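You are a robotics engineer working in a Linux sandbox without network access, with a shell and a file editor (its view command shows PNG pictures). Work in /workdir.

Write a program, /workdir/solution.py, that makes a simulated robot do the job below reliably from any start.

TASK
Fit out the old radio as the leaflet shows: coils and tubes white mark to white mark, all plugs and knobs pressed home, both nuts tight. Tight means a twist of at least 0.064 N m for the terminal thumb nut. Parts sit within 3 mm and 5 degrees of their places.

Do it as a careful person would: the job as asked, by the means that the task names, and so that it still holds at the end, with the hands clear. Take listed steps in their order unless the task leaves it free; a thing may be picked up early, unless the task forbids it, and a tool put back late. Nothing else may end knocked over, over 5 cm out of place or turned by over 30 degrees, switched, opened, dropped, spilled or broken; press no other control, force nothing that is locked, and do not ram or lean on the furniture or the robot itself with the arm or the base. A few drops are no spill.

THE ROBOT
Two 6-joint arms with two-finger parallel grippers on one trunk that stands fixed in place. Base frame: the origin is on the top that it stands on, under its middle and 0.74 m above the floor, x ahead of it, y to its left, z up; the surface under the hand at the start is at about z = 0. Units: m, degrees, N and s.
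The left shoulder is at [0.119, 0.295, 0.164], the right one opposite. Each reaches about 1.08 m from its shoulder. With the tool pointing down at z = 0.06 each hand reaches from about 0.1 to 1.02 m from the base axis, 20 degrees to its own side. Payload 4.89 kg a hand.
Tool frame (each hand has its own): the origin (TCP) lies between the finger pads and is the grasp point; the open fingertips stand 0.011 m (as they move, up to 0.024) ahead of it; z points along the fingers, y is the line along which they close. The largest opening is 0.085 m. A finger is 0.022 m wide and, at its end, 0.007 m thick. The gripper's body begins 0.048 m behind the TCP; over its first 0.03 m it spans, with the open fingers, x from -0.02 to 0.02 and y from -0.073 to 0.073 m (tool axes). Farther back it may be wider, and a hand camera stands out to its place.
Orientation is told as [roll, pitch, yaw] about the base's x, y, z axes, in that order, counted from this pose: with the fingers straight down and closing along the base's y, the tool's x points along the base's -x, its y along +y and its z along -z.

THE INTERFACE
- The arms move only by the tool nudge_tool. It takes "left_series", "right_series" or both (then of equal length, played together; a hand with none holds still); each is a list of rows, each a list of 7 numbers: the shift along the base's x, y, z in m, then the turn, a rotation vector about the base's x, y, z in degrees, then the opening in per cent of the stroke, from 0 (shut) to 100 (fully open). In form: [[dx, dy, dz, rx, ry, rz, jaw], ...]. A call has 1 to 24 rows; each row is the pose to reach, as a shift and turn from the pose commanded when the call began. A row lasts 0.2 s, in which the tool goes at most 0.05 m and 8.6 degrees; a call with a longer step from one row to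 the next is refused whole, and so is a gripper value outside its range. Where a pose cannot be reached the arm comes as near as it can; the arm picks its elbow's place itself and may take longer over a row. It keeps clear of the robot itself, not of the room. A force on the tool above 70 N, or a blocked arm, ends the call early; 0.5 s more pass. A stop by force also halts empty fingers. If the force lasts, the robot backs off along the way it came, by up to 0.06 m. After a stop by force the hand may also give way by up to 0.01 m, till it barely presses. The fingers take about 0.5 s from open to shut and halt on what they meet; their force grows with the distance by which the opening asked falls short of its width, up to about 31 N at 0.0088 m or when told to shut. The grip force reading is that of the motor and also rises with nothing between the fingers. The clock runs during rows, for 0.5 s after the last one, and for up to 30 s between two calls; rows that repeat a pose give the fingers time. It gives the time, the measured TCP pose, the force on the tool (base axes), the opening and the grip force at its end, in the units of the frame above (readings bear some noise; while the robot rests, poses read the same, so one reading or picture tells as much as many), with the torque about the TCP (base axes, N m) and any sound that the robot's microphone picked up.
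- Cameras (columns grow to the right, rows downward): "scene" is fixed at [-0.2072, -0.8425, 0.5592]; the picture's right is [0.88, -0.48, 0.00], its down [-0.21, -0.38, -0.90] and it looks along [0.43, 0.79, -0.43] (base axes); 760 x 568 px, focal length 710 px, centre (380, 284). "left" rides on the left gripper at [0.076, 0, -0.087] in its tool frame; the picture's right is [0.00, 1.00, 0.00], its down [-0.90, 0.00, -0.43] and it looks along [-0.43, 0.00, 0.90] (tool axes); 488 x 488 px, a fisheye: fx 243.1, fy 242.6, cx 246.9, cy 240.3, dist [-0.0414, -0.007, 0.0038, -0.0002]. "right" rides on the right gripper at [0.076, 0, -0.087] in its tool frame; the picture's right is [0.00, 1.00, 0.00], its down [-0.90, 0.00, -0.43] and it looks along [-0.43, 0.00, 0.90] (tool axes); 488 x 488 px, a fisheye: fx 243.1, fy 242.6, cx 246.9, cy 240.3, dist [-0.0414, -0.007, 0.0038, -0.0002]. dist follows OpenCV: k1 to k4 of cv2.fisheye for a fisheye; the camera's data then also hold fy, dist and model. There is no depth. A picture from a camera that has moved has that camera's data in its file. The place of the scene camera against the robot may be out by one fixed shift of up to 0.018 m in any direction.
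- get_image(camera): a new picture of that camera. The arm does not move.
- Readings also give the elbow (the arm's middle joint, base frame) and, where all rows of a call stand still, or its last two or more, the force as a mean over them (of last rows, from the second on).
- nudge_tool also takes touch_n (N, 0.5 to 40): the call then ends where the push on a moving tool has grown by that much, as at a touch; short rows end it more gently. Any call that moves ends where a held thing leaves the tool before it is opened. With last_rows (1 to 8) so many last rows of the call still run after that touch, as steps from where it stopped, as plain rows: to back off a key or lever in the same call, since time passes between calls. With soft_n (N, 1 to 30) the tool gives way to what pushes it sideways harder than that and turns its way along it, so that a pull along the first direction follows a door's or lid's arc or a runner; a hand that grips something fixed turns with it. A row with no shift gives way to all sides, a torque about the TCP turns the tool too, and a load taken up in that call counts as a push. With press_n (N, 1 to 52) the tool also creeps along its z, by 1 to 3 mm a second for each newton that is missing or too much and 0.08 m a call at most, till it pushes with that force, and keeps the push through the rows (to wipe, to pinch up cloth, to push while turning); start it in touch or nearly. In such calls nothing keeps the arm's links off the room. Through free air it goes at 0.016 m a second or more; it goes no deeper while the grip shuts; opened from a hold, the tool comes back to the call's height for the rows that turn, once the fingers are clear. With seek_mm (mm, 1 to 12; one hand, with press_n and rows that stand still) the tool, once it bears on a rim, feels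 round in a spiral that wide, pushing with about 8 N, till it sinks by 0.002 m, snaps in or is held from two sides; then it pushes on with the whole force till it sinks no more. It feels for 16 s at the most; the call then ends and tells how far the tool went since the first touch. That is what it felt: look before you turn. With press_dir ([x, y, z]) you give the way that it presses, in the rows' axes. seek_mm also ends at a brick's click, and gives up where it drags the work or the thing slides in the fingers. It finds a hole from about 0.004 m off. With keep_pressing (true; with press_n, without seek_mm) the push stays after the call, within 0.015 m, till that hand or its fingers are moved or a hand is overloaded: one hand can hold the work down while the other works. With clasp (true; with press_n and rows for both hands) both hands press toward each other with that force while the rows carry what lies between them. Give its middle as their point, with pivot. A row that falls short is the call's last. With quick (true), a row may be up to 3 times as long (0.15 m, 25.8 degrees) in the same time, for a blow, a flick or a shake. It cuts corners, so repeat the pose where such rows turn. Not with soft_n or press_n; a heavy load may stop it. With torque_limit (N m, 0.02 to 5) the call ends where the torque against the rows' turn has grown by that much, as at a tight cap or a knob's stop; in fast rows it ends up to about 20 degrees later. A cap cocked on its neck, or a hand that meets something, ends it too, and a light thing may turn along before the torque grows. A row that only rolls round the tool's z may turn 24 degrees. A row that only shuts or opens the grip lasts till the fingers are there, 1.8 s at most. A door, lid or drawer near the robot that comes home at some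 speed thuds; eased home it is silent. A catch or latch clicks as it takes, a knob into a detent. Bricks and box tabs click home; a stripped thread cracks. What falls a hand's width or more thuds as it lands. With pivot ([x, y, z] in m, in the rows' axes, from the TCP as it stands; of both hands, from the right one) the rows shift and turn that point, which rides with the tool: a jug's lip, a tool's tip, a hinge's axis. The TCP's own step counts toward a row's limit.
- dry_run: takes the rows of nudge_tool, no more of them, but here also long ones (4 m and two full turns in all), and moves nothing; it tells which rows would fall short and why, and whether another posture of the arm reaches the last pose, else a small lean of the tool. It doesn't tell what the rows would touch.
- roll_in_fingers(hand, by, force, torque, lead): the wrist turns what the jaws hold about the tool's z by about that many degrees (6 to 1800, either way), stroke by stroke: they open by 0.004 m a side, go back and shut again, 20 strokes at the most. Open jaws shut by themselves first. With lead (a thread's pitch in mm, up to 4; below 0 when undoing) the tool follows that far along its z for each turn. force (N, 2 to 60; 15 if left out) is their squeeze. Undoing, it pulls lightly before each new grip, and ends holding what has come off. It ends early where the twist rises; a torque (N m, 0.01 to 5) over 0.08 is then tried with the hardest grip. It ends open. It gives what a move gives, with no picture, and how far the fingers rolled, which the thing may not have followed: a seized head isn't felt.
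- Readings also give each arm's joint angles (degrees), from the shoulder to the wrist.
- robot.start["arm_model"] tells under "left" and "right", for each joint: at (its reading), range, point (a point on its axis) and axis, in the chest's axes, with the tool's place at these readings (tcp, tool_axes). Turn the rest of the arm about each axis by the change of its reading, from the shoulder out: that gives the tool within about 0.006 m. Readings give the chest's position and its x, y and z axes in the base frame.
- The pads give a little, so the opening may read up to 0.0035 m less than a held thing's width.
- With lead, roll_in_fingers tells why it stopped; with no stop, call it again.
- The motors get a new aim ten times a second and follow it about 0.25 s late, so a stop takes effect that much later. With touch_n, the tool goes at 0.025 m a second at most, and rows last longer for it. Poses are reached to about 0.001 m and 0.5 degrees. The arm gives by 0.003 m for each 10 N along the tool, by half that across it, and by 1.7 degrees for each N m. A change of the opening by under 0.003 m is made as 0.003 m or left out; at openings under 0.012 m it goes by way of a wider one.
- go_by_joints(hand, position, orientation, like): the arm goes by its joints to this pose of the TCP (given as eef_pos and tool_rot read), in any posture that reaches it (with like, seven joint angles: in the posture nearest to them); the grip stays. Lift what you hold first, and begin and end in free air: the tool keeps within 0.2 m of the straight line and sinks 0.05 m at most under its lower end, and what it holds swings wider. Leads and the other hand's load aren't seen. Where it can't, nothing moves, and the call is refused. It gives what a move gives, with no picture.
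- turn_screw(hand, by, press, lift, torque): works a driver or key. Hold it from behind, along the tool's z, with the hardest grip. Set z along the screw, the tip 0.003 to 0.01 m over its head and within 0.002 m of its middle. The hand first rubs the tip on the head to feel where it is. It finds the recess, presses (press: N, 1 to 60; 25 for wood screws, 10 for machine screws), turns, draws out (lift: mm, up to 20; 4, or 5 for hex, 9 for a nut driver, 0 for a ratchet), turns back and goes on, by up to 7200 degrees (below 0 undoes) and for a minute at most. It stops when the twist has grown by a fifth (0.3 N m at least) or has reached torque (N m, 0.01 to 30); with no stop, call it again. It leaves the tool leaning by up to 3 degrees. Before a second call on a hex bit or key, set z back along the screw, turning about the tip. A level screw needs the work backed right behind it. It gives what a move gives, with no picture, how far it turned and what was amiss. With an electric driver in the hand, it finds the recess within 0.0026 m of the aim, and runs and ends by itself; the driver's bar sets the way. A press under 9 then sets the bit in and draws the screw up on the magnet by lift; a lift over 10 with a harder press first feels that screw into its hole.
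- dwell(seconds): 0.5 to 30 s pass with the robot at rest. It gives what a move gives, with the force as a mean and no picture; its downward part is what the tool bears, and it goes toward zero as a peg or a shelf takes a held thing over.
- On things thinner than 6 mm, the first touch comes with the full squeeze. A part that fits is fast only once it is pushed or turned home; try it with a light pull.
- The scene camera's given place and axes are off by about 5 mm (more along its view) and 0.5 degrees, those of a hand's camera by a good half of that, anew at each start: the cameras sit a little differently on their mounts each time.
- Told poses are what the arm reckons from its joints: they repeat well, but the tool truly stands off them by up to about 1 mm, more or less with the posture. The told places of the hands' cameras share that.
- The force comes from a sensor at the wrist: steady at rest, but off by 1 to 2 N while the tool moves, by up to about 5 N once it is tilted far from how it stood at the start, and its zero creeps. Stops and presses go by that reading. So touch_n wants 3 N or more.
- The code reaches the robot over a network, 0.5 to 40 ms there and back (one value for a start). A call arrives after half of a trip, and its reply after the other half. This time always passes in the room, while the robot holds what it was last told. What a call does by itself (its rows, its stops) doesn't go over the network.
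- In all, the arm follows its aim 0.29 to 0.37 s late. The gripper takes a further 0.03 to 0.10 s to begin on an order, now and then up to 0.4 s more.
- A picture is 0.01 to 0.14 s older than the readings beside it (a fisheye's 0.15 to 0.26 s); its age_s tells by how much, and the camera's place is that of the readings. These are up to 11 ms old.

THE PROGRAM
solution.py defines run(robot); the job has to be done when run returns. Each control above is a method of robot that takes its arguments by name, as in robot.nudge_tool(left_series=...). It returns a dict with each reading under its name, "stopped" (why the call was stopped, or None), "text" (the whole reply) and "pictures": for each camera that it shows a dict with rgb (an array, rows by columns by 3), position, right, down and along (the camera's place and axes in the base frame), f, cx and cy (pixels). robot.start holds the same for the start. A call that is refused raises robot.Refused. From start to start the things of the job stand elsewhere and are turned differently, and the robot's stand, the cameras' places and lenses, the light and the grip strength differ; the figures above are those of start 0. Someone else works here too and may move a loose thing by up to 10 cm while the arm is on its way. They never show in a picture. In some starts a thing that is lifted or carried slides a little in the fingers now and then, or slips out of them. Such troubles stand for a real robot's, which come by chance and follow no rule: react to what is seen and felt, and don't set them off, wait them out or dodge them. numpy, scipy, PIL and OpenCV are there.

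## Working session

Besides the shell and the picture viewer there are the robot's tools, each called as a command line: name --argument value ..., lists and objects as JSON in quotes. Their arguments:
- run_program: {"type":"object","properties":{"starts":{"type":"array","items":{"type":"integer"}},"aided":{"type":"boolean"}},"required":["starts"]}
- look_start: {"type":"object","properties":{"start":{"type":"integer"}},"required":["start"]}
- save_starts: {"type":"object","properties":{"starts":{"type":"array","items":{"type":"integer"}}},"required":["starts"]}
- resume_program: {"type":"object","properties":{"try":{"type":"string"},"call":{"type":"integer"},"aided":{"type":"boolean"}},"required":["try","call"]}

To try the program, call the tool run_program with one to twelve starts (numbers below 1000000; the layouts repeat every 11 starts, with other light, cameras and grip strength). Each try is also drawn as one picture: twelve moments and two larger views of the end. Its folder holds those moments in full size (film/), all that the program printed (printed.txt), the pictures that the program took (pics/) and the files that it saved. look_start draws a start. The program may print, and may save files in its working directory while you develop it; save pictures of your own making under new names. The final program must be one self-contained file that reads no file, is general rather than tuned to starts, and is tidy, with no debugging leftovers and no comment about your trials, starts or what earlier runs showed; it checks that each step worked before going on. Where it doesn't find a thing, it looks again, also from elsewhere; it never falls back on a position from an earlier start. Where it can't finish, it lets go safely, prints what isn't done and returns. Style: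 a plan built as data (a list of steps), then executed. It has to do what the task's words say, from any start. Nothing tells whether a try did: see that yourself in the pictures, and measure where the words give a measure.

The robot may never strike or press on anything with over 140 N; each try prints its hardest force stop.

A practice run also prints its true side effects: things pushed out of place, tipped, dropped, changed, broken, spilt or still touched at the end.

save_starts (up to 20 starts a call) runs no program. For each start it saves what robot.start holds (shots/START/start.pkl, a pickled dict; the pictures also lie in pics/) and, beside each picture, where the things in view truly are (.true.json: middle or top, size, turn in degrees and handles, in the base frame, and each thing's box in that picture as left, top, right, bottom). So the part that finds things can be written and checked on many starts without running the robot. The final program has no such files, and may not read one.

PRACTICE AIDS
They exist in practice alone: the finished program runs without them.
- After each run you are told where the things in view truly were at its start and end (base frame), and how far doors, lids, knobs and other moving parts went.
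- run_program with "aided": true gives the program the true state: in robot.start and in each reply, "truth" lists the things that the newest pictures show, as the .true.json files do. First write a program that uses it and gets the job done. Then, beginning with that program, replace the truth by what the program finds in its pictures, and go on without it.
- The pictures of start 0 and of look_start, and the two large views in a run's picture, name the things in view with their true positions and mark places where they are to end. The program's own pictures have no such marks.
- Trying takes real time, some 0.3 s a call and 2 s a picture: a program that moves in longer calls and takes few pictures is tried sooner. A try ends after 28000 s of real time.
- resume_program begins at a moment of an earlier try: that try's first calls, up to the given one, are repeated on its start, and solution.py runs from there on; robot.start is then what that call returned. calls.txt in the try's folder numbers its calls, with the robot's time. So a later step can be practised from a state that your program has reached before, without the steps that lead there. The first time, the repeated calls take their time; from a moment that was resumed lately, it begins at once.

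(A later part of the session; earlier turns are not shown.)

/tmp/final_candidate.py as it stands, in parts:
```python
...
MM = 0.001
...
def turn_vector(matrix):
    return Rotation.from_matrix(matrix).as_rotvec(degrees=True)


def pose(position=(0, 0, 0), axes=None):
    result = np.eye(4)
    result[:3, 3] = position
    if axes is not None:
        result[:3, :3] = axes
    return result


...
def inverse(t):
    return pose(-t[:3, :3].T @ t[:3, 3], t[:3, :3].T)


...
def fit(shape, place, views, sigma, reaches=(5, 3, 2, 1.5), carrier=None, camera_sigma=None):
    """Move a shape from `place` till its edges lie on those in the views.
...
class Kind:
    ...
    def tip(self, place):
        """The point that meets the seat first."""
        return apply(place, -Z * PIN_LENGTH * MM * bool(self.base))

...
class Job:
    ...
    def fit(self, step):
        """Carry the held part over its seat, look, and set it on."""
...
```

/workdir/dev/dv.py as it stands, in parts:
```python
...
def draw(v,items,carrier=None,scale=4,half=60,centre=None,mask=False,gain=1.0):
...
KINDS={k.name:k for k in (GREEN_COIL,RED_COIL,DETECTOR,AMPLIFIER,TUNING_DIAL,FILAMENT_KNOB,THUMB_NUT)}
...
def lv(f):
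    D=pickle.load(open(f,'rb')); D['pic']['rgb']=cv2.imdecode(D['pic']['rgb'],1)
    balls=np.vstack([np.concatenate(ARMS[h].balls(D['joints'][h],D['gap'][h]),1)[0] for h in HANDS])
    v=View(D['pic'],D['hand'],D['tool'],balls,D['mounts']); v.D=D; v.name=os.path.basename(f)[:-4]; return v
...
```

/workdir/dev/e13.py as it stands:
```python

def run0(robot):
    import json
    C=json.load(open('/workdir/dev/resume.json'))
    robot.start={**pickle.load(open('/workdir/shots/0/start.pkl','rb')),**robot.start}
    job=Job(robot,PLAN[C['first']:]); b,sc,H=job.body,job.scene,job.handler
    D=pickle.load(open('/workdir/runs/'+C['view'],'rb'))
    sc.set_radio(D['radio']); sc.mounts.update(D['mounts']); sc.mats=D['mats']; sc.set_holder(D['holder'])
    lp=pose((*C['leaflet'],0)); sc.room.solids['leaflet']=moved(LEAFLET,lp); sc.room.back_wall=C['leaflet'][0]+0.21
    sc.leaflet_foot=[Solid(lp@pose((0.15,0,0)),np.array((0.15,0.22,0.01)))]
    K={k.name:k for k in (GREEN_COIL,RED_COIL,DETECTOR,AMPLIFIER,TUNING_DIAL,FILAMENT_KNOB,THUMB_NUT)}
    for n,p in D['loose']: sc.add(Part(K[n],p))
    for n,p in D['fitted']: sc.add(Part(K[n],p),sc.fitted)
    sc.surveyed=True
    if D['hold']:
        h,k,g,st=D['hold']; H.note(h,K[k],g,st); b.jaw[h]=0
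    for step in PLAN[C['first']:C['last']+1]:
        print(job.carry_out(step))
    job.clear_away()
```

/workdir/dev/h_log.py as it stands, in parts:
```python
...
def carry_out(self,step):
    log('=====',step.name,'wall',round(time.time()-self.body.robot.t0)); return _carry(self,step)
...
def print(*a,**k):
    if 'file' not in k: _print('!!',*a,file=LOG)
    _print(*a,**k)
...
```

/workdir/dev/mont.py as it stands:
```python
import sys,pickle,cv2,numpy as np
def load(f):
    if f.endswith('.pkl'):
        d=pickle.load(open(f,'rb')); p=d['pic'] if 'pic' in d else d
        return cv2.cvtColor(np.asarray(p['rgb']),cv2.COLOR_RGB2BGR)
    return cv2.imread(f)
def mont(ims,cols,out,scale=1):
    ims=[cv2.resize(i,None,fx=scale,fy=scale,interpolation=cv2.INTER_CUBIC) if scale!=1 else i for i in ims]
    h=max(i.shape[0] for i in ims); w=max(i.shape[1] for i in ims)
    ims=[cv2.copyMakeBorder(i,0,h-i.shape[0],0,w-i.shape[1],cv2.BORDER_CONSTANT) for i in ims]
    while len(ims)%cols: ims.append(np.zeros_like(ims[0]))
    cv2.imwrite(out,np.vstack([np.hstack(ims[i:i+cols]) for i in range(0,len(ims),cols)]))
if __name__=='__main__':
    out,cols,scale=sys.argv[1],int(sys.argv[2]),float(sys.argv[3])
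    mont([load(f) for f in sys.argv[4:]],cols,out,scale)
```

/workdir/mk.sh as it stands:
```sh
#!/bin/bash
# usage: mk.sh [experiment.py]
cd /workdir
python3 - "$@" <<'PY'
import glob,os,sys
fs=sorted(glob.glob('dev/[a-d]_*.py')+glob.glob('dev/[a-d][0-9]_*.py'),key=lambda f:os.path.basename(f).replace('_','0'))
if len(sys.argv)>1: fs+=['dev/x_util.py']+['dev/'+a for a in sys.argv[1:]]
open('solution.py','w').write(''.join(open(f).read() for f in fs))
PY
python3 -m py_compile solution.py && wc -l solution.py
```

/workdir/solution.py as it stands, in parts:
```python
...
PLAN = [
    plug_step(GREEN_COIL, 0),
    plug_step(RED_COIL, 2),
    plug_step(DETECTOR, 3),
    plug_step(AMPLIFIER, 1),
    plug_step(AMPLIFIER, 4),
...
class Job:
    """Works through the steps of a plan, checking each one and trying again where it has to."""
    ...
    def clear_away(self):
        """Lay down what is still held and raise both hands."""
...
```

```bash
cd /workdir; head -12 runs/027_start104/calls.txt; ls runs | tail -30; sed -n 1,400p dev/b_motion.py
```

```text
1 0.8 s nudge_tool
2 0.9 s get_image
3 1.7 s nudge_tool
4 1.8 s get_image
5 1.8 s dry_run
6 3.6 s nudge_tool
7 4.5 s nudge_tool
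8 4.5 s get_image
9 4.6 s dry_run
10 6.6 s nudge_tool
11 7.4 s nudge_tool
12 7.5 s get_image
025_start70
025_start71
025_start81
025_start82
025_start83
025_start85
026_start86
026_start87
026_start88
026_start89
026_start90
026_start91
026_start92
026_start93
026_start94
026_start95
026_start96
026_start97
027_start100
027_start101
027_start102
027_start103
027_start104
027_start105
027_start106
027_start107
027_start108
027_start90
027_start98
027_start99


# ---------------------------------------------------------------------------------------------
# The room as obstacles
# ---------------------------------------------------------------------------------------------

@dataclass
class Solid:
    """A box, or with round=True a cylinder about z, given by its middle and half sizes."""
    place: np.ndarray
    half: tuple
    round: bool = False

    def distance(self, points):
        local = (points - self.place[:3, 3]) @ self.place[:3, :3]
        if self.round:
            over = np.stack([norm(local[..., :2]) - self.half[0], abs(local[..., 2]) - self.half[2]], -1)
        else:
            over = abs(local) - self.half
        return norm(np.maximum(over, 0)) + np.minimum(over.max(-1), 0)


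def moved(solids, place):
    copies = [copy.copy(solid) for solid in solids]
    for solid in copies:
        solid.place = place @ solid.place
    return copies


def solid_gap(solids, balls, enough=0.03):
    """For each row of balls: its least gap to the solids, counted up to `enough`."""
    gap = np.full(balls.shape[:-1], enough)
    x, y, z = np.moveaxis(balls[..., :3], -1, 0)
    for solid in solids:
        middle, span = solid.place[:3, 3], abs(solid.place[:3, :3]) @ solid.half + enough
        near = ((abs(z - middle[2]) < span[2] + balls[..., 3]) & (abs(x - middle[0]) < span[0] + balls[..., 3])
                & (abs(y - middle[1]) < span[1] + balls[..., 3]))
        if near.any():
            gap[near] = np.minimum(gap[near], solid.distance(balls[near][:, :3]) - balls[near][:, 3])
    return gap.min(-1)


TRUNK = [Solid(pose((0, 0, 0.05)), (0.05, 0.05, 0.05), True),
         Solid(pose((-0.01, 0, 0.1)), (0.095, 0.035, 0.035)),
         Solid(frame((-0.125, 0, 0.61), (-0.25, 0, 0.97), X), (0.04, 0.04, 0.53), True)]


class Room:
    """What the arms have to keep clear of: walls and named groups of solids."""

    def __init__(self):
        self.left_wall, self.back_wall = 0.575, 0.66
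        self.solids = {}

    def gap(self, balls, without=()):
        walls = np.minimum(self.left_wall - balls[..., 1], self.back_wall - balls[..., 0])
        solids = [s for name, group in self.solids.items() if name not in without for s in group]
        return np.minimum((walls - balls[..., 3]).min(-1), solid_gap(solids + TRUNK, balls))


# ---------------------------------------------------------------------------------------------
# Moving
# ---------------------------------------------------------------------------------------------

ROW_SHIFT, ROW_TURN, ROW_ROLL, CALL_ROWS = 0.045, 8.0, 20, 24
SELF_MARGIN = 0.02  # the robot stops by itself when its links come about this near each other
YIELD = 0.0004  # how far the arm gives for each newton
PARKING = [np.array([pan, lift, bend, lift + bend, 90.0, 0.0])
           for pan in range(-10, 120, 20) for lift, bend in ((0, 90), (0, 60), (-20, 100), (-5, 35))]
PARKING += [np.array([pan, -5, 35, 30, 90.0, 0.0]) for pan in (-40, -80, -120, -150)]


class Body:
    """The two arms: what they read, where they may go, and the calls that move them."""

    def __init__(self, robot, room):
        self.robot, self.room, self.state = robot, room, robot.start
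        self.arms = {hand: Arm(hand, robot.start) for hand in HANDS}
        self.aim = {hand: self.tool(hand) for hand in HANDS}
        self.jaw = {hand: self.gap(hand) for hand in HANDS}
        self.load = dict.fromkeys(HANDS)
        self.heard = ""

    def tool(self, hand):
        axes = Rotation.from_euler("xyz", self.state[hand + "_tool_rot"], degrees=True).as_matrix()
        return pose(self.state[hand + "_eef_pos"], axes @ DOWN)

    def joints(self, hand):
        return np.delete(self.state[hand + "_joint angles"], 2)

    def gap(self, hand):
        return self.state[hand + "_finger_gap"]

    def squeeze(self, hand):
        return self.state[hand + "_grip_force"]

    def force(self, hand):
        return np.array(self.state[hand + "_force"])

    def hull(self, hand, joints=None, gap=None):
        """Balls over an arm and its load, or, with a gap, over the empty hand at that opening."""
        joints = self.joints(hand) if joints is None else joints
        if gap is not None:
            return self.arms[hand].balls(joints, gap)
        return self.arms[hand].balls(joints, max(self.gap(hand), self.jaw[hand]), self.load[hand])

    def bare_hull(self):
        """Balls over both arms as they stand, without their loads."""
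        return np.vstack([np.concatenate(self.hull(hand, gap=self.gap(hand)), 1)[0] for hand in HANDS])

    def clearance(self, hand, joints, gap=None, without=()):
        """For rows of joint angles: how far the arm keeps from the room, itself and the other shoulder."""
        near, far, tool = self.hull(hand, joints, gap)
        arm = np.minimum(self.room.gap(np.concatenate([near[:, 6:], far], 1)),
                         (far[..., 2] - far[..., 3]).min(-1))
        outer = np.concatenate([far[:, 10:], self.arms[hand].balls(joints, STROKE)[2]], 1)
        own = np.minimum(ball_gap(outer, near[:, :-7]), ball_gap(outer, self.hull(other(hand))[0][:, :6]))
        return np.minimum(np.minimum(arm - 0.008, own - SELF_MARGIN), self.room.gap(tool, without))

    def spacing(self, hand, joints, others=None, gap=None):
        """For rows of joint angles: how far the arm keeps from the other one."""
        return ball_gap(np.concatenate(self.hull(hand, joints, gap), 1),
                        np.concatenate(self.hull(other(hand), others), 1))

    def room_to_move(self, hand, joints):
        tool = self.hull(hand, joints)[2]
        above = (tool[..., 2] - tool[..., 3]).min(-1)
        return np.minimum(np.minimum(self.clearance(hand, joints), above), self.spacing(hand, joints) - SELF_MARGIN)

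    def track(self, hand, poses):
        """Joint angles along straight lines through the poses, or None where the arm cannot follow."""
        dense = list(poses[:1])
        for a, b in zip(poses, poses[1:]):
            shift, angle = apart(a, b)
            count = int(max(shift / 0.012, angle / 6)) + 1
            dense += [blend(a, b, (i + 1) / count) for i in range(count)]
        joints = [self.arms[hand].solve(p) for p in dense]
        if any(q is None for q in joints) or abs(np.diff(joints, axis=0)).max(initial=0) > 40:
            return None
        return np.array(joints)

    def leeway(self, hand, poses, gap=None, without=()):
        """How far the arm would keep from everything that stays put on its way through the poses."""
        joints = self.track(hand, poses)
        return -np.inf if joints is None else self.clearance(hand, joints, gap, without).min()

    def call(self, name, **arguments):
        try:
            self.state = getattr(self.robot, name)(**arguments)
        except self.robot.Refused as reason:
            raise Trouble(f"{name} was refused: {reason}") from reason
        self.heard += str(self.state.get("heard") or "")
        return self.state["stopped"]

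    def rows(self, hand, poses):
        base, opening = self.aim[hand], np.clip(100 * self.jaw[hand] / STROKE, 0, 100)
        return np.array([(*(p[:3, 3] - base[:3, 3]), *turn_vector(p[:3, :3] @ base[:3, :3].T), opening) for p in poses])

    def follow(self, hand, poses, **options):
        """Play poses as rows; returns why the motion was stopped, if it was."""
        for first in range(0, len(poses), CALL_ROWS):
            some = poses[first:first + CALL_ROWS]
            stopped = self.call("nudge_tool", **{hand + "_series": self.rows(hand, some).tolist()}, **options)
            target = some[-1]
            off, swing = apart(self.tool(hand), target)
            short = f"{hand} hand out of reach" in self.state["text"]
            astray = (off > 0.0025 or swing > 1.5) and (short or norm(self.force(hand)) < 8)
            self.aim[hand] = self.tool(hand) if stopped or astray else target
            if stopped and "left the tool" in stopped:
                raise Trouble(f"the {hand} hand has lost its hold")
            if stopped:
                return stopped
            if astray and short:
                raise Trouble(f"the {hand} hand fell short of its aim")
        return None

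    def slide(self, hand, target, speed=0.1, **options):
        """A straight move; returns why it was stopped, if it was."""
        start = self.aim[hand]
        shift, angle = apart(start, target)
        count = int(max(shift / min(0.2 * speed, ROW_SHIFT), angle / ROW_TURN)) + 1
        return self.follow(hand, [blend(start, target, (i + 1) / count) for i in range(count)], **options)

    def glide(self, hand, target, speed=0.1):
        """A straight move that is expected to meet nothing."""
        stopped = self.slide(hand, target, speed)
        if stopped:
            raise Trouble(f"the {hand} hand was {stopped}")

    def settle(self, hand, target, tip=(0, 0, 0)):
        """Come to a pose nearby in steps, taking out the arm's error; last that at a tip in the tool frame."""
        for distance in (0.008, 0.004):
            self.glide(hand, backed(target, distance))
            self.aim[hand] = self.tool(hand)
        self.glide(hand, shifted(self.aim[hand], apply(target, tip) - apply(self.aim[hand], tip)))

    def feel(self, hand, target, force=6, speed=0.025):
        """Go toward a pose till the hand touches something; returns how much of the way is left."""
        self.slide(hand, target, speed, touch_n=force)
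        return (target[:3, 3] - self.tool(hand)[:3, 3]) @ target[:3, 2]

    def press(self, hand, force, **options):
        """Press down, then ease off; returns the height that the tool had under the push."""
        free = self.force(hand)[2]
        self.rest(hand, 12, press_n=force, press_dir=[0, 0, -1], **options)
        pressed = self.tool(hand)
        self.aim[hand] = shifted(pressed, -Z * YIELD * max(self.force(hand)[2] - free, 0))
        self.slide(hand, pressed)
        self.aim[hand] = self.tool(hand)
        return pressed[2, 3]

    def sink(self, hand, force, floor):
        """Press down, giving way to the sides, till something snaps or the tool sinks no more.

        Returns how far above the floor the tool stays.
        """
        for _ in range(3):
            before = self.tool(hand)[2, 3]
            height = self.press(hand, force, soft_n=2)
            if self.snapped() or before - height < 0.001 or height < floor - 0.002:
                break
        return height - floor

    def snapped(self):
        return "snap" in self.heard or "click" in self.heard

    def held_down(self, hand, force=5):
        """Whether what the hand holds withstands a light pull."""
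        start = self.aim[hand]
        held = bool(self.slide(hand, shifted(start, 0.008 * Z), 0.008, touch_n=force))
        if held:
            self.slide(hand, start)
        return held

    def roll(self, hand, angle, lead, **options):
        """Turn what lies between the fingers, stroke by stroke; returns how far, and why that ended early."""
        stopped = self.call("roll_in_fingers", hand=hand, by=angle, lead=lead, **options)
        self.aim[hand] = self.tool(hand)
        self.jaw[hand] = 0 if self.squeeze(hand) > 5 else self.gap(hand)
        return self.state["fingers rolled"], stopped or ""

    def face(self, hand, wrist):
        """Roll the hand till its last joint stands at an angle, or as near to it as it goes."""
        arm = self.arms[hand]
        self.spin(hand, (np.clip(wrap(wrist), *arm.limits[5] * 0.98) - self.joints(hand)[5]) * arm.mirror[1])

    def wrist_after(self, hand, angle):
        return self.joints(hand)[5] + angle * self.arms[hand].mirror[1]

    def spin(self, hand, angle):
        """Roll the hand about its own axis."""
        count = int(abs(angle) / ROW_ROLL) + 1
        stopped = self.follow(hand, [spun(self.aim[hand], angle * (i + 1) / count) for i in range(count)])
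        if stopped:
            raise Trouble(f"the {hand} hand was {stopped}")

    def rest(self, hand, rows=2, **options):
        return self.follow(hand, [self.aim[hand]] * rows, **options)

    def grip(self, hand, gap):
        self.jaw[hand] = gap
        self.rest(hand, 3)

    def pace(self, hand, way, most=np.inf):
        """Poses for rows through joint angles that start and end gently, and on which leg each lies."""
        dense = np.vstack([np.linspace(a, b, 80) for a, b in zip(way, way[1:])])
        tools = self.arms[hand].links(dense)[2]
        spin = Rotation.from_matrix(tools[1:, :3, :3] @ tools[:-1, :3, :3].transpose(0, 2, 1)).magnitude()
        effort = np.max([norm(np.diff(tools[:, :3, 3], axis=0)) / ROW_SHIFT, np.degrees(spin) / ROW_TURN,
                         abs(np.diff(dense, axis=0)).max(1) / 9], 0)
        effort = np.concatenate([[0], np.cumsum(effort)])
        steps = np.array([0.5] + [1.0] * int(min(effort[-1] + 1, most - 2)) + [0.5])
        marks = np.cumsum(steps) / steps.sum() * effort[-1]
        joints = np.column_stack([np.interp(marks, effort, column) for column in dense.T])
        return list(self.arms[hand].links(joints)[2]), np.searchsorted(effort[80::80], marks)

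    def rehearse(self, hand, way):
        """Ask the robot on which leg of a way it would meet itself; None if on none."""
        poses, legs = self.pace(hand, way, CALL_ROWS)
        rows = self.rows(hand, poses)
        for before, swing in zip(rows[:, 3:6], rows[1:, 3:6]):
            if norm(swing - before) > 180:
                swing -= 360 * unit(swing)
        try:
            answer = self.robot.dry_run(**{hand + "_series": rows.tolist()})["text"]
        except self.robot.Refused:
            return None
        short = re.search(r"row (\d+): the arm would meet", answer)
        return legs[int(short[1]) - 1] if short else None

    def route(self, hand, goal, margin=0.02):
        """Joint angles to pass through on a free way to the goal, or None."""
        arm, start = self.arms[hand], self.joints(hand)
        nodes = [start, goal]
        for tool in arm.links(np.linspace(start, goal, 4))[2]:
            for back, rise in ((0.04, 0), (0, 0.05), (0, 0.12), (0.1, 0.05), (0, 0.22)):
                nodes.append(arm.solve(shifted(tool, rise * Z - back * tool[:3, 2])))
        for pan, (lift, bend) in itertools.product((-20, 5, 30, 55, 80), ((-15, 115), (10, 95), (0, 70), (-5, 35))):
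            nodes += [np.array([pan, lift, bend, lift + bend, 90, end[5]]) for end in (start, goal)]
        nodes = np.array([q for q in nodes if q is not None])
        slack = self.room_to_move(hand, nodes)
        need = np.minimum(margin, slack - 0.002)
        keep = (slack > margin) | (np.arange(len(nodes)) < 2) | (slack > slack[:2].min() + 0.004)
        nodes, need = nodes[keep], need[keep]
        cost = norm((nodes[:, None] - nodes[None]) * [1, 1, 0.8, 0.4, 0.4, 0.2]) + 8
        checked, rehearsals = set(), 0
        while rehearsals < 12:
            total, before = np.full(len(nodes), np.inf), np.zeros(len(nodes), int)
            total[0] = 0
            for _ in range(5):
                ways = total[:, None] + cost
                better = ways.min(0) < total
                total[better], before[better] = ways.min(0)[better], ways.argmin(0)[better]
            if np.isinf(total[1]):
                return None
            way = [1]
            while way[0] != 0:
                way.insert(0, before[way[0]])
            legs = [leg for leg in zip(way, way[1:]) if leg not in checked]
            if not legs:
                leg, rehearsals = self.rehearse(hand, nodes[way]), rehearsals + 1
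                if leg is None:
                    return nodes[way]
                cost[way[leg], way[leg + 1]] = np.inf
                continue
            i, j = legs[0]
            checked.add((i, j))
            count = int(norm((nodes[j] - nodes[i]) * [1, 1, 1, 0.5, 0.5, 0.2]) / 1.5) + 3
            steps = np.linspace(nodes[i], nodes[j], count)
            tcp = arm.links(steps)[2][:, :3, 3]
            allowed = np.minimum(need[i] + 0.2 * norm(tcp - tcp[0]), need[j] + 0.2 * norm(tcp - tcp[-1]))
            if np.any(self.room_to_move(hand, steps) < np.minimum(allowed, max(min(need[i], need[j]), 0.6 * margin))):
                cost[i, j] = np.inf

    def drive(self, hand, way):
        stopped = self.follow(hand, self.pace(hand, way)[0])
        if stopped:
            raise Trouble(f"the {hand} arm was {stopped}")

    def make_way(self, hand, joints, enough):
        """Park the other arm so that this one has room at the given rows of joint angles."""
        idle = other(hand)
        present, now = self.spacing(hand, joints).min(), self.joints(idle)
        if present > enough:
            return
        spots = [np.append(spot[:5], now[5]) for spot in PARKING]
        spots = [(min(self.spacing(hand, joints, spot).min(), enough + 0.01), spot) for spot in spots
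                 if self.room_to_move(idle, spot)[0] > 0.003]
        for space, spot in sorted(spots, key=lambda s: norm(s[1] - now) - 5000 * s[0]):
            way = self.route(idle, spot) if space > present + 0.003 else None
            if way is not None:
                self.drive(idle, way)
                return

    def park(self, hand):
        """Take a hand up and to its own side."""
        for spot in sorted(PARKING, key=lambda spot: abs(spot[0] - 15)):
            spot = np.append(spot[:5], self.joints(hand)[5])
            way = self.route(hand, spot) if self.room_to_move(hand, spot)[0] > 0.015 else None
            if way is not None:
                return self.drive(hand, way)

    def travel(self, hand, target, then=(), alone=True):
        """A planned move through free air.

        With `alone`, the other arm first makes way for it and for the poses that are to follow.
        """
        needed = self.track(hand, [target, *then])
        if needed is None or self.clearance(hand, needed[0])[0] < -0.003:
            raise Trouble(f"the {hand} hand cannot reach {target[:3, 3].round(3)}")
        whole = np.vstack([np.linspace(self.joints(hand), needed[0], 15), needed])
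        for keep_free, enough, margin in ((needed, 0.06, 0.02), (whole, 0.08, 0.02), (whole, 0.2, 0.007)):
            if alone:
                self.make_way(hand, keep_free, enough)
            way = self.route(hand, needed[0], margin) if self.spacing(hand, needed).min() > 0.015 * alone else None
            if way is not None:
                return self.drive(hand, way)
        raise Trouble(f"the {hand} arm finds no free way to {target[:3, 3].round(3)}")
```

```bash
cd /workdir; cat > dev/e14.py <<'E'

def run0(robot):
    global SETBACKS
    robot.start={**pickle.load(open('/workdir/shots/0/start.pkl','rb')),**robot.start}
    SETBACKS=3,30
    job=Job(robot,PLAN)
    print(job.carry_out(PLAN[0]))
    job.clear_away()
E
grep -n "run0" dev/h_log.py dev/e13.py; ./mk.sh e14.py h_log.py; tail -20 solution.py | head -12; ls runs | grep -v _start | tail
```

```text
dev/h_log.py:8:        if f.f_code.co_name not in ('call','follow','advance','<listcomp>','run','run0','wrapped','slide','<module>'): out.append(f.f_code.co_name)
dev/h_log.py:69:run0=run
dev/h_log.py:72:    try: run0(p)
dev/e13.py:2:def run0(robot):
2480 solution.py
_judge=judge_fallen
def judge_fallen(kind,place,evidence,solids):
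    m,p=_judge(kind,place,evidence,solids); c=chain()
    if m>0.6 or 'examine' in c: log('   judge',c[-30:],kind.name,f'{m:.2f}',r1(kind.middle(p)*1000),'tilt',round(angle_between(p[:3,2],Z)),'truth',[(r1(np.array(t['centre'])*1000),t['tilt']) for t in STATE['job'].body.robot.truth or [] if norm(np.array(t['centre'])-kind.middle(p))<0.02 and t['name'][-4:]==kind.name[-4:]][:1])
    return m,p
_note=Handler.note
def note(self,hand,kind,grip,stage):
    log('   hold',hand,kind.name,stage,r1(grip[:3,3]*1000),'axis',r1(grip[:3,2],3),'x',round(heading(grip[:3,0]),1)); _note(self,hand,kind,grip,stage)
Handler.note=note
for _n in ('push','set_on'):
    def _w(f):
        def wrapped(self,step,hand,tool): log('   home tool',r1(tool[:3,3]*1000)); return f(self,step,hand,tool)
```

```bash
cd /workdir; ./mk.sh h_log.py e14.py; tail -20 solution.py
```

```text
2480 solution.py
Handler.note=note
for _n in ('push','set_on'):
    def _w(f):
        def wrapped(self,step,hand,tool): log('   home tool',r1(tool[:3,3]*1000)); return f(self,step,hand,tool)
        return wrapped
    setattr(Job,_n,_w(getattr(Job,_n)))
run0=run
def run(robot):
    p=Proxy(robot)
    try: run0(p)
    except Exception: log(traceback.format_exc()); raise
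    _print('wall',round(time.time()-p.t0),'sim',STATE['job'].body.state['time_s'],'calls',p.n)

def run0(robot):
    global SETBACKS
    robot.start={**pickle.load(open('/workdir/shots/0/start.pkl','rb')),**robot.start}
    SETBACKS=3,30
    job=Job(robot,PLAN)
    print(job.carry_out(PLAN[0]))
    job.clear_away()
```

resume_program --try "027_start104" --call 1 --aided true

```text
start 104: the program ran to its end; ended at 189 s after 148 calls; force stops 0; side effects: none; picture: runs/028_start104/film.png
truly, at the start (base frame, m): breadboard radio middle [0.263, -0.09, 0.033], turned -90.0 degrees; green radio coil middle [0.379, 0.36, 0.017], turned -161.0 degrees; red radio coil middle [0.142, 0.162, 0.017], turned 176.0 degrees; detector tube middle [0.11, -0.011, 0.017], turned 168.0 degrees; amplifier tube middle [0.486, 0.171, 0.017], turned 96.0 degrees; amplifier tube middle [0.313, 0.121, 0.017], turned 107.0 degrees; amplifier tube middle [0.223, 0.378, 0.017], turned 2.0 degrees; tuning dial middle [0.238, -0.529, 0.013], turned 101.0 degrees; tuning dial middle [0.338, -0.341, 0.013], turned 58.0 degrees; filament knob middle [0.396, -0.076, 0.013], turned -166.0 degrees; terminal thumb nut middle [0.36, -0.445, 0.006], turned -81.0 degrees; terminal thumb nut middle [0.124, -0.192, 0.006], turned 20.0 degrees; leaflet middle [0.551, -0.136, 0.133], turned -88.0 degrees; tube holder middle [0.283, 0.205, 0.01], turned -90.0 degrees
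truly, at the end (base frame, m): breadboard radio middle [0.263, -0.09, 0.033], turned -90.0 degrees; green radio coil middle [0.315, 0.05, 0.068], turned -90.0 degrees; red radio coil middle [0.142, 0.162, 0.017], turned 176.0 degrees; detector tube middle [0.11, -0.011, 0.017], turned 168.0 degrees; amplifier tube middle [0.486, 0.171, 0.017], turned 96.0 degrees; amplifier tube middle [0.313, 0.121, 0.017], turned 107.0 degrees; amplifier tube middle [0.223, 0.378, 0.017], turned 2.0 degrees; tuning dial middle [0.238, -0.529, 0.013], turned 101.0 degrees; tuning dial middle [0.338, -0.341, 0.013], turned 58.0 degrees; filament knob middle [0.396, -0.076, 0.013], turned -166.0 degrees; terminal thumb nut middle [0.36, -0.445, 0.006], turned -81.0 degrees; terminal thumb nut middle [0.124, -0.192, 0.006], turned 20.0 degrees; leaflet middle [0.551, -0.136, 0.133], turned -88.0 degrees; tube holder middle [0.283, 0.205, 0.01], turned -90.0 degrees
True
wall 268 sim 188.6 calls 148
```

```bash
cd /workdir; grep -n "hold\|fit \|!!\|home tool" runs/028_start104/log.txt | cut -c1-200 | tail -32; grep -n "fit\.\|inspect" runs/028_start104/log.txt | grep -v "   fit" | cut -c1-190 | tail -42
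```

```text
89:   fit survey.calibrate.hunt_radio sup 0.30 d [2.2, -0.8, 0.9] [0.0, 0.0, -0.2] cam 
90:   fit survey.calibrate.hunt_radio sup 0.71 d [7.1, -1.0, 1.2] [-0.0, 0.1, -0.2] cam 
91:   fit survey.calibrate.hunt_radio sup 0.22 d [-0.5, 0.2, -0.2] [0.0, -0.0, 0.4] cam 
92:   fit survey.calibrate.hunt_radio sup 0.12 d [2.0, -0.6, 0.1] [-0.0, 0.0, -0.8] cam 
93:   fit survey.calibrate.hunt_radio sup 0.17 d [2.2, -1.2, -4.6] [-0.0, -0.0, -0.5] cam 
94:   fit survey.calibrate.hunt_radio sup 0.17 d [-1.2, -0.3, 1.6] [-0.0, -0.0, 0.1] cam 
95:   fit survey.calibrate.hunt_radio sup 0.13 d [1.0, 1.4, 2.3] [0.0, -0.0, -1.1] cam 
96:   fit survey.calibrate.hunt_radio sup 0.12 d [-3.7, 1.3, 3.1] [0.0, -0.0, -0.5] cam 
97:   fit survey.calibrate.hunt_radio sup 0.78 d [1.4, -0.8, 1.1] [-0.0, -0.2, -0.2] cam 
98:   fit survey.calibrate.hunt_radio sup 0.78 d [-6.6, -0.7, 1.1] [-0.0, -0.2, -0.2] cam 
99:   fit survey.calibrate.hunt_radio sup 0.26 d [-2.2, -0.7, 1.2] [-0.0, -0.1, -0.2] cam 
100:   fit survey.calibrate.hunt_radio sup 0.25 d [1.4, 1.8, 0.9] [-0.0, -0.0, -0.2] cam 
101:   fit survey.calibrate.hunt_radio sup 0.19 d [-0.3, 2.5, 6.9] [0.0, 0.0, -1.4] cam 
102:   fit survey.calibrate.hunt_radio sup 0.16 d [-2.8, -3.5, -0.6] [0.0, 0.0, -0.1] cam 
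103:   fit survey.calibrate.hunt_radio sup 0.21 d [2.0, -2.6, 1.0] [-0.0, -0.0, 1.0] cam 
104:   fit survey.calibrate.hunt_radio sup 0.16 d [1.3, -3.8, 8.3] [0.0, 0.0, 0.3] cam 
105:   fit survey.calibrate.hunt_radio sup 0.12 d [-0.1, -0.5, 1.3] [0.0, 0.0, 0.0] cam 
106:   fit survey.calibrate sup 0.68 d [0.0, -0.0, 0.0] [-0.0, -0.0, -0.1] cam [0.08, -1.19, -0.14, -0.31, -0.0, -0.17]
107:   fit survey.refit_holder sup 0.91 d [1.8, -1.1, 0.0] [0.0, 0.0, 0.1] cam 
112:   fit fetch.pick.approach.approach.confirm.fit_resting sup 0.45 d [0.0, 0.2, 0.1] [0.0, 0.4, -0.0] cam 
118:   hold left green coil hand_over [8.8, 0.0, 10.9] axis [-1.0, -0.0, 0.004] x -180.0
127:   fit hand_over.locate.refit sup 0.63 d [0.0, -0.5, 0.3] [-0.4, -0.3, -0.0] cam 
128:   hold left green coil lay_down [8.5, 0.5, 10.8] axis [-1.0, -0.007, 0.01] x -179.9
132:   hold right green coil inspect [-0.1, -0.0, 54.3] axis [-0.0, -0.0, -1.0] x 0.0
154:   fit inspect.fitted sup 0.63 d [-0.0, -0.4, 1.2] [-0.7, -0.2, 0.0] cam [-0.21, 0.92, -2.6, 0.01, -0.0, 0.0]
162:   fit inspect.<genexpr>.fitted sup 0.64 d [-0.0, 0.0, 0.2] [0.1, -0.1, 0.8] cam [-0.2, 1.08, -2.36, 0.02, -0.01, 0.02]
163:   fit inspect.<genexpr>.fitted sup 0.66 d [-0.1, 0.2, -0.3] [0.8, -0.3, 0.6] cam [-0.28, 0.58, -1.04, 0.0, -0.0, 0.0]
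164:   hold right green coil fit [-0.1, 0.4, 53.0] axis [-0.002, -0.01, -1.0] x -76.8
170:   fit fit.refit_radio sup 0.71 d [-0.0, -0.2, -0.1] [0.0, -0.0, 0.1] cam 
171:   fit fit.check_grip.refit sup 0.55 d [2.3, -1.2, 4.0] [5.2, -0.1, -0.0] cam 
175:   home tool [314.4, 49.9, 94.0]
196:!! True
138:91 inspect.show.look IMG left
139:92 inspect.show.face.spin r t=114.6 [330.0, -37.7, 238.3] [-20.2, -40.9, 118.8] F [-1.1, 0.8, 1.2] g 34.8 25.7    
140:93 inspect.show.look.rest l t=115.5 [330.4, 30.2, 241.8] [-0.1, -45.0, -90.4] F [2.2, -0.7, 1.0] g 85.1 0.1    
141:94 inspect.show.look IMG left
142:95 inspect.show.face.spin r t=117.0 [329.9, -37.7, 238.6] [31.7, -33.7, 41.4] F [-1.3, 0.9, 1.0] g 34.8 25.2    
143:96 inspect.show.look.rest l t=117.8 [330.4, 30.2, 241.8] [-0.1, -45.0, -90.4] F [2.7, -0.5, 1.0] g 85.1 0.0    
144:97 inspect.show.look IMG left
145:98 inspect.show.face.spin r t=119.3 [329.8, -37.5, 238.8] [44.8, 6.0, -6.5] F [-1.0, 0.8, 0.9] g 34.8 26.0    
146:99 inspect.show.look.rest l t=120.1 [330.4, 30.2, 241.8] [-0.1, -45.0, -90.4] F [2.7, -0.9, 0.7] g 85.1 0.0    
147:100 inspect.show.look IMG left
148:101 inspect.show.face.spin r t=121.6 [330.0, -37.5, 238.4] [19.9, 41.2, -61.7] F [-1.0, 1.0, 1.1] g 34.8 25.7    
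149:102 inspect.show.look.rest l t=122.5 [330.4, 30.2, 241.8] [-0.1, -45.0, -90.4] F [2.3, -1.2, 0.8] g 85.1 0.1    
150:103 inspect.show.look IMG left
151:104 inspect.show.face.spin r t=123.7 [329.9, -37.5, 238.1] [-31.8, 33.7, -138.8] F [-1.3, 0.8, 0.9] g 34.8 26.1    
152:105 inspect.show.look.rest l t=124.6 [330.4, 30.2, 241.8] [-0.1, -45.0, -90.4] F [2.4, -0.9, 0.9] g 85.1 0.1    
153:106 inspect.show.look IMG left
155:107 inspect.show.face.spin r t=125.6 [329.8, -37.5, 238.4] [-31.5, 34.3, -137.9] F [-1.3, 0.8, 0.7] g 34.8 25.6    
156:108 inspect.show.look.rest l t=126.4 [330.4, 30.2, 241.8] [-0.1, -45.0, -90.4] F [2.4, -1.1, 0.8] g 85.1 0.0    
157:109 inspect.show.look IMG left
158:110 inspect.show.face.spin r t=130.1 [329.9, -37.8, 238.4] [-42.6, -16.0, 162.9] F [-1.0, 1.1, 0.8] g 34.8 25.1    
159:111 inspect.show.look.rest l t=130.9 [330.4, 30.2, 241.8] [-0.1, -45.0, -90.4] F [2.1, -0.8, 1.0] g 85.1 0.1    
160:112 inspect.show.look IMG left
161:113 inspect.glide l t=132.2 [331.1, 65.7, 277.9] [0.0, -45.1, -90.4] F [2.2, -0.9, 0.5] g 85.1 0.0    
165:115 fit.travel.make_way.drive l t=134.8 [372.8, 229.2, 389.3] [0.1, -0.1, -86.8] F [0.0, -0.3, 0.3] g 85.1 0.1    
166:117 fit.travel.drive r t=140.3 [323.2, 21.2, 169.9] [10.2, 7.3, -13.7] F [0.0, 0.0, 0.2] g 34.8 25.8    
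167:118 fit.travel.drive r t=142.7 [315.1, 50.7, 149.0] [-0.7, -0.2, -77.0] F [0.2, -0.5, -0.1] g 34.8 25.5    
168:119 fit.look.rest r t=143.6 [315.1, 50.5, 149.1] [-0.7, -0.1, -76.9] F [0.1, -0.3, -0.2] g 34.8 25.8    
169:120 fit.look IMG right
172:121 fit.settle.glide r t=144.7 [314.0, 50.1, 121.9] [1.8, 1.4, -76.9] F [-0.2, -0.1, 0.1] g 34.8 26.0    
173:122 fit.settle.glide r t=145.5 [314.3, 49.1, 118.7] [1.8, 1.9, -76.4] F [-0.1, -0.2, -0.2] g 34.8 25.7    
174:123 fit.settle.glide r t=146.4 [315.1, 50.1, 115.7] [1.7, 1.8, -76.4] F [-0.6, -1.9, 5.9] g 34.8 26.4    
176:124 fit.push.feel r t=147.6 [315.2, 50.2, 115.7] [1.8, 1.9, -76.4] F [0.1, -0.1, 0.8] g 34.8 25.3 {'touch_n': 5} STOP stopped in row 3 (right hand): the force on the tool changed by as m
177:125 fit.push.sink.press.rest r t=150.6 [317.0, 51.1, 115.0] [2.2, 1.8, -76.4] F [0.7, -1.6, 25.4] g 34.8 25.6 {'press_n': 26.4, 'press_dir': [0, 0, -1], 'soft_n': 2}   
178:126 fit.push.sink.press r t=151.4 [315.3, 50.0, 114.1] [1.9, 1.6, -76.4] F [0.2, 1.4, 1.0] g 34.8 25.8    
179:127 fit.push.press.rest r t=161.1 [314.3, 53.2, 106.6] [0.7, 0.3, -77.9] F [-0.4, -0.2, 1.0] g 34.8 25.9 {'press_n': 9, 'press_dir': [0, 0, -1], 'seek_mm': 3} STOP stopped in row 12 (rig
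180:128 fit.push.press r t=161.9 [314.3, 53.2, 106.6] [0.7, 0.2, -77.9] F [0.0, -0.6, 0.3] g 34.8 25.9    
181:129 fit.push.sink.press.rest r t=165.0 [314.6, 53.0, 101.0] [0.9, 0.2, -77.9] F [0.4, -2.6, 26.4] g 34.8 25.6 {'press_n': 26.4, 'press_dir': [0, 0, -1], 'soft_n': 2}  snap 
182:130 fit.push.sink.press r t=165.8 [314.4, 52.8, 101.0] [1.0, 0.1, -78.0] F [4.8, 0.9, 1.9] g 34.8 25.8    
183:131 fit.push.held_down r t=167.7 [314.6, 52.0, 105.0] [0.9, -0.1, -78.0] F [-0.7, -0.9, 5.8] g 34.8 25.8 {'touch_n': 5} STOP stopped in row 6 (right hand): the force on the tool changed 
184:132 fit.push.held_down r t=168.6 [314.1, 53.3, 104.7] [0.8, 0.2, -78.0] F [1.0, -1.5, 13.0] g 34.8 26.1    
185:133 fit.push.withdraw.grip.rest r t=170.4 [314.1, 53.3, 104.7] [0.9, 0.3, -78.0] F [0.1, -0.4, -0.2] g 44.4 0.0    
186:134 fit.push.withdraw.glide r t=171.9 [312.9, 53.0, 164.3] [0.9, 0.3, -78.0] F [0.1, -0.2, -0.6] g 44.4 0.0    
```

```bash
cd /workdir; cat dev/ed.py; grep -n "COIL\b\|TUBE\b\|PIN_LENGTH" dev/c2_shapes.py | head; sed -n '/^class Lathe/,/^RADIO/p' dev/c2_shapes.py | head -150; cat > /tmp/g104.py <<'E'
import sys; sys.path.insert(0,'/workdir/dev')
from dv import *
v=lv('/workdir/runs/028_start104/v/0120.pkl'); h,k,g,st=v.D['hold']; kind=KINDS[k]
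ims=[]
for s in (10,5,0,-5,-10,-15):
    t=time.time(); r,sup=fit(kind.shape,g@pose(Z*s*MM),[v],[0.003]*3+[4,4,0],(9,6,4,3,2,1.5),h)[:2]
    d=inverse(g)@r; print(s,'%.2f'%sup,np.round(d[:3,3]*1000,1),np.round(turn_vector(d[:3,:3]),1),'tip',np.round((kind.tip(r)-kind.tip(g))*1000,1),round(time.time()-t,2))
    ims.append(draw(v,[(kind.shape,r)],h,3,70,centre=(247,300)))
cv2.imwrite('/tmp/g104.png',np.vstack([np.hstack(ims[:3]),np.hstack(ims[3:])]))
E
python3 /tmp/g104.py
```

```text
def sub(f,a,b):
    s=open(f).read(); assert s.count(a)==1,(f,a,s.count(a)); open(f,'w').write(s.replace(a,b))
65:PIN_OFFSET, PIN_LENGTH, SHAFT_LENGTH = 5.66, 13, 15
123:COIL = round_shape([(0, 15.8), (22.5, 15.8), (22.5, 16.5), (57.5, 16.5), (57.5, 15.8), (62.3, 15.8),
125:TUBE = round_shape([(0, 15), (24, 15), (24, 12.4), (34, 14.4), (43.2, 16), (52, 17.3), (60, 18.4), (66, 18.3),
10 0.29 [ 0.4 -1.2 10. ] [-0.5  0.5  0. ] tip [  1.3  -0.  -10. ] 0.01
5 0.55 [ 2.2 -1.2  4.4] [ 5.3 -0.1  0. ] tip [ 0.5 -2.2 -4.5] 0.01
0 0.55 [ 2.3 -1.2  4.1] [ 5.2 -0.1  0. ] tip [ 0.5 -2.3 -4.1] 0.01
-5 0.59 [ 0.5  2.2 -7.1] [ 2.  -0.6 -0. ] tip [-2.4 -1.1  7.1] 0.01
-10 0.60 [ 0.4  2.3 -7.4] [ 1.9 -0.7 -0. ] tip [-2.5 -1.1  7.4] 0.01
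-15 0.59 [ 0.4  2.5 -7.8] [ 1.9 -0.7  0. ] tip [-2.7 -1.1  7.8] 0.01
```

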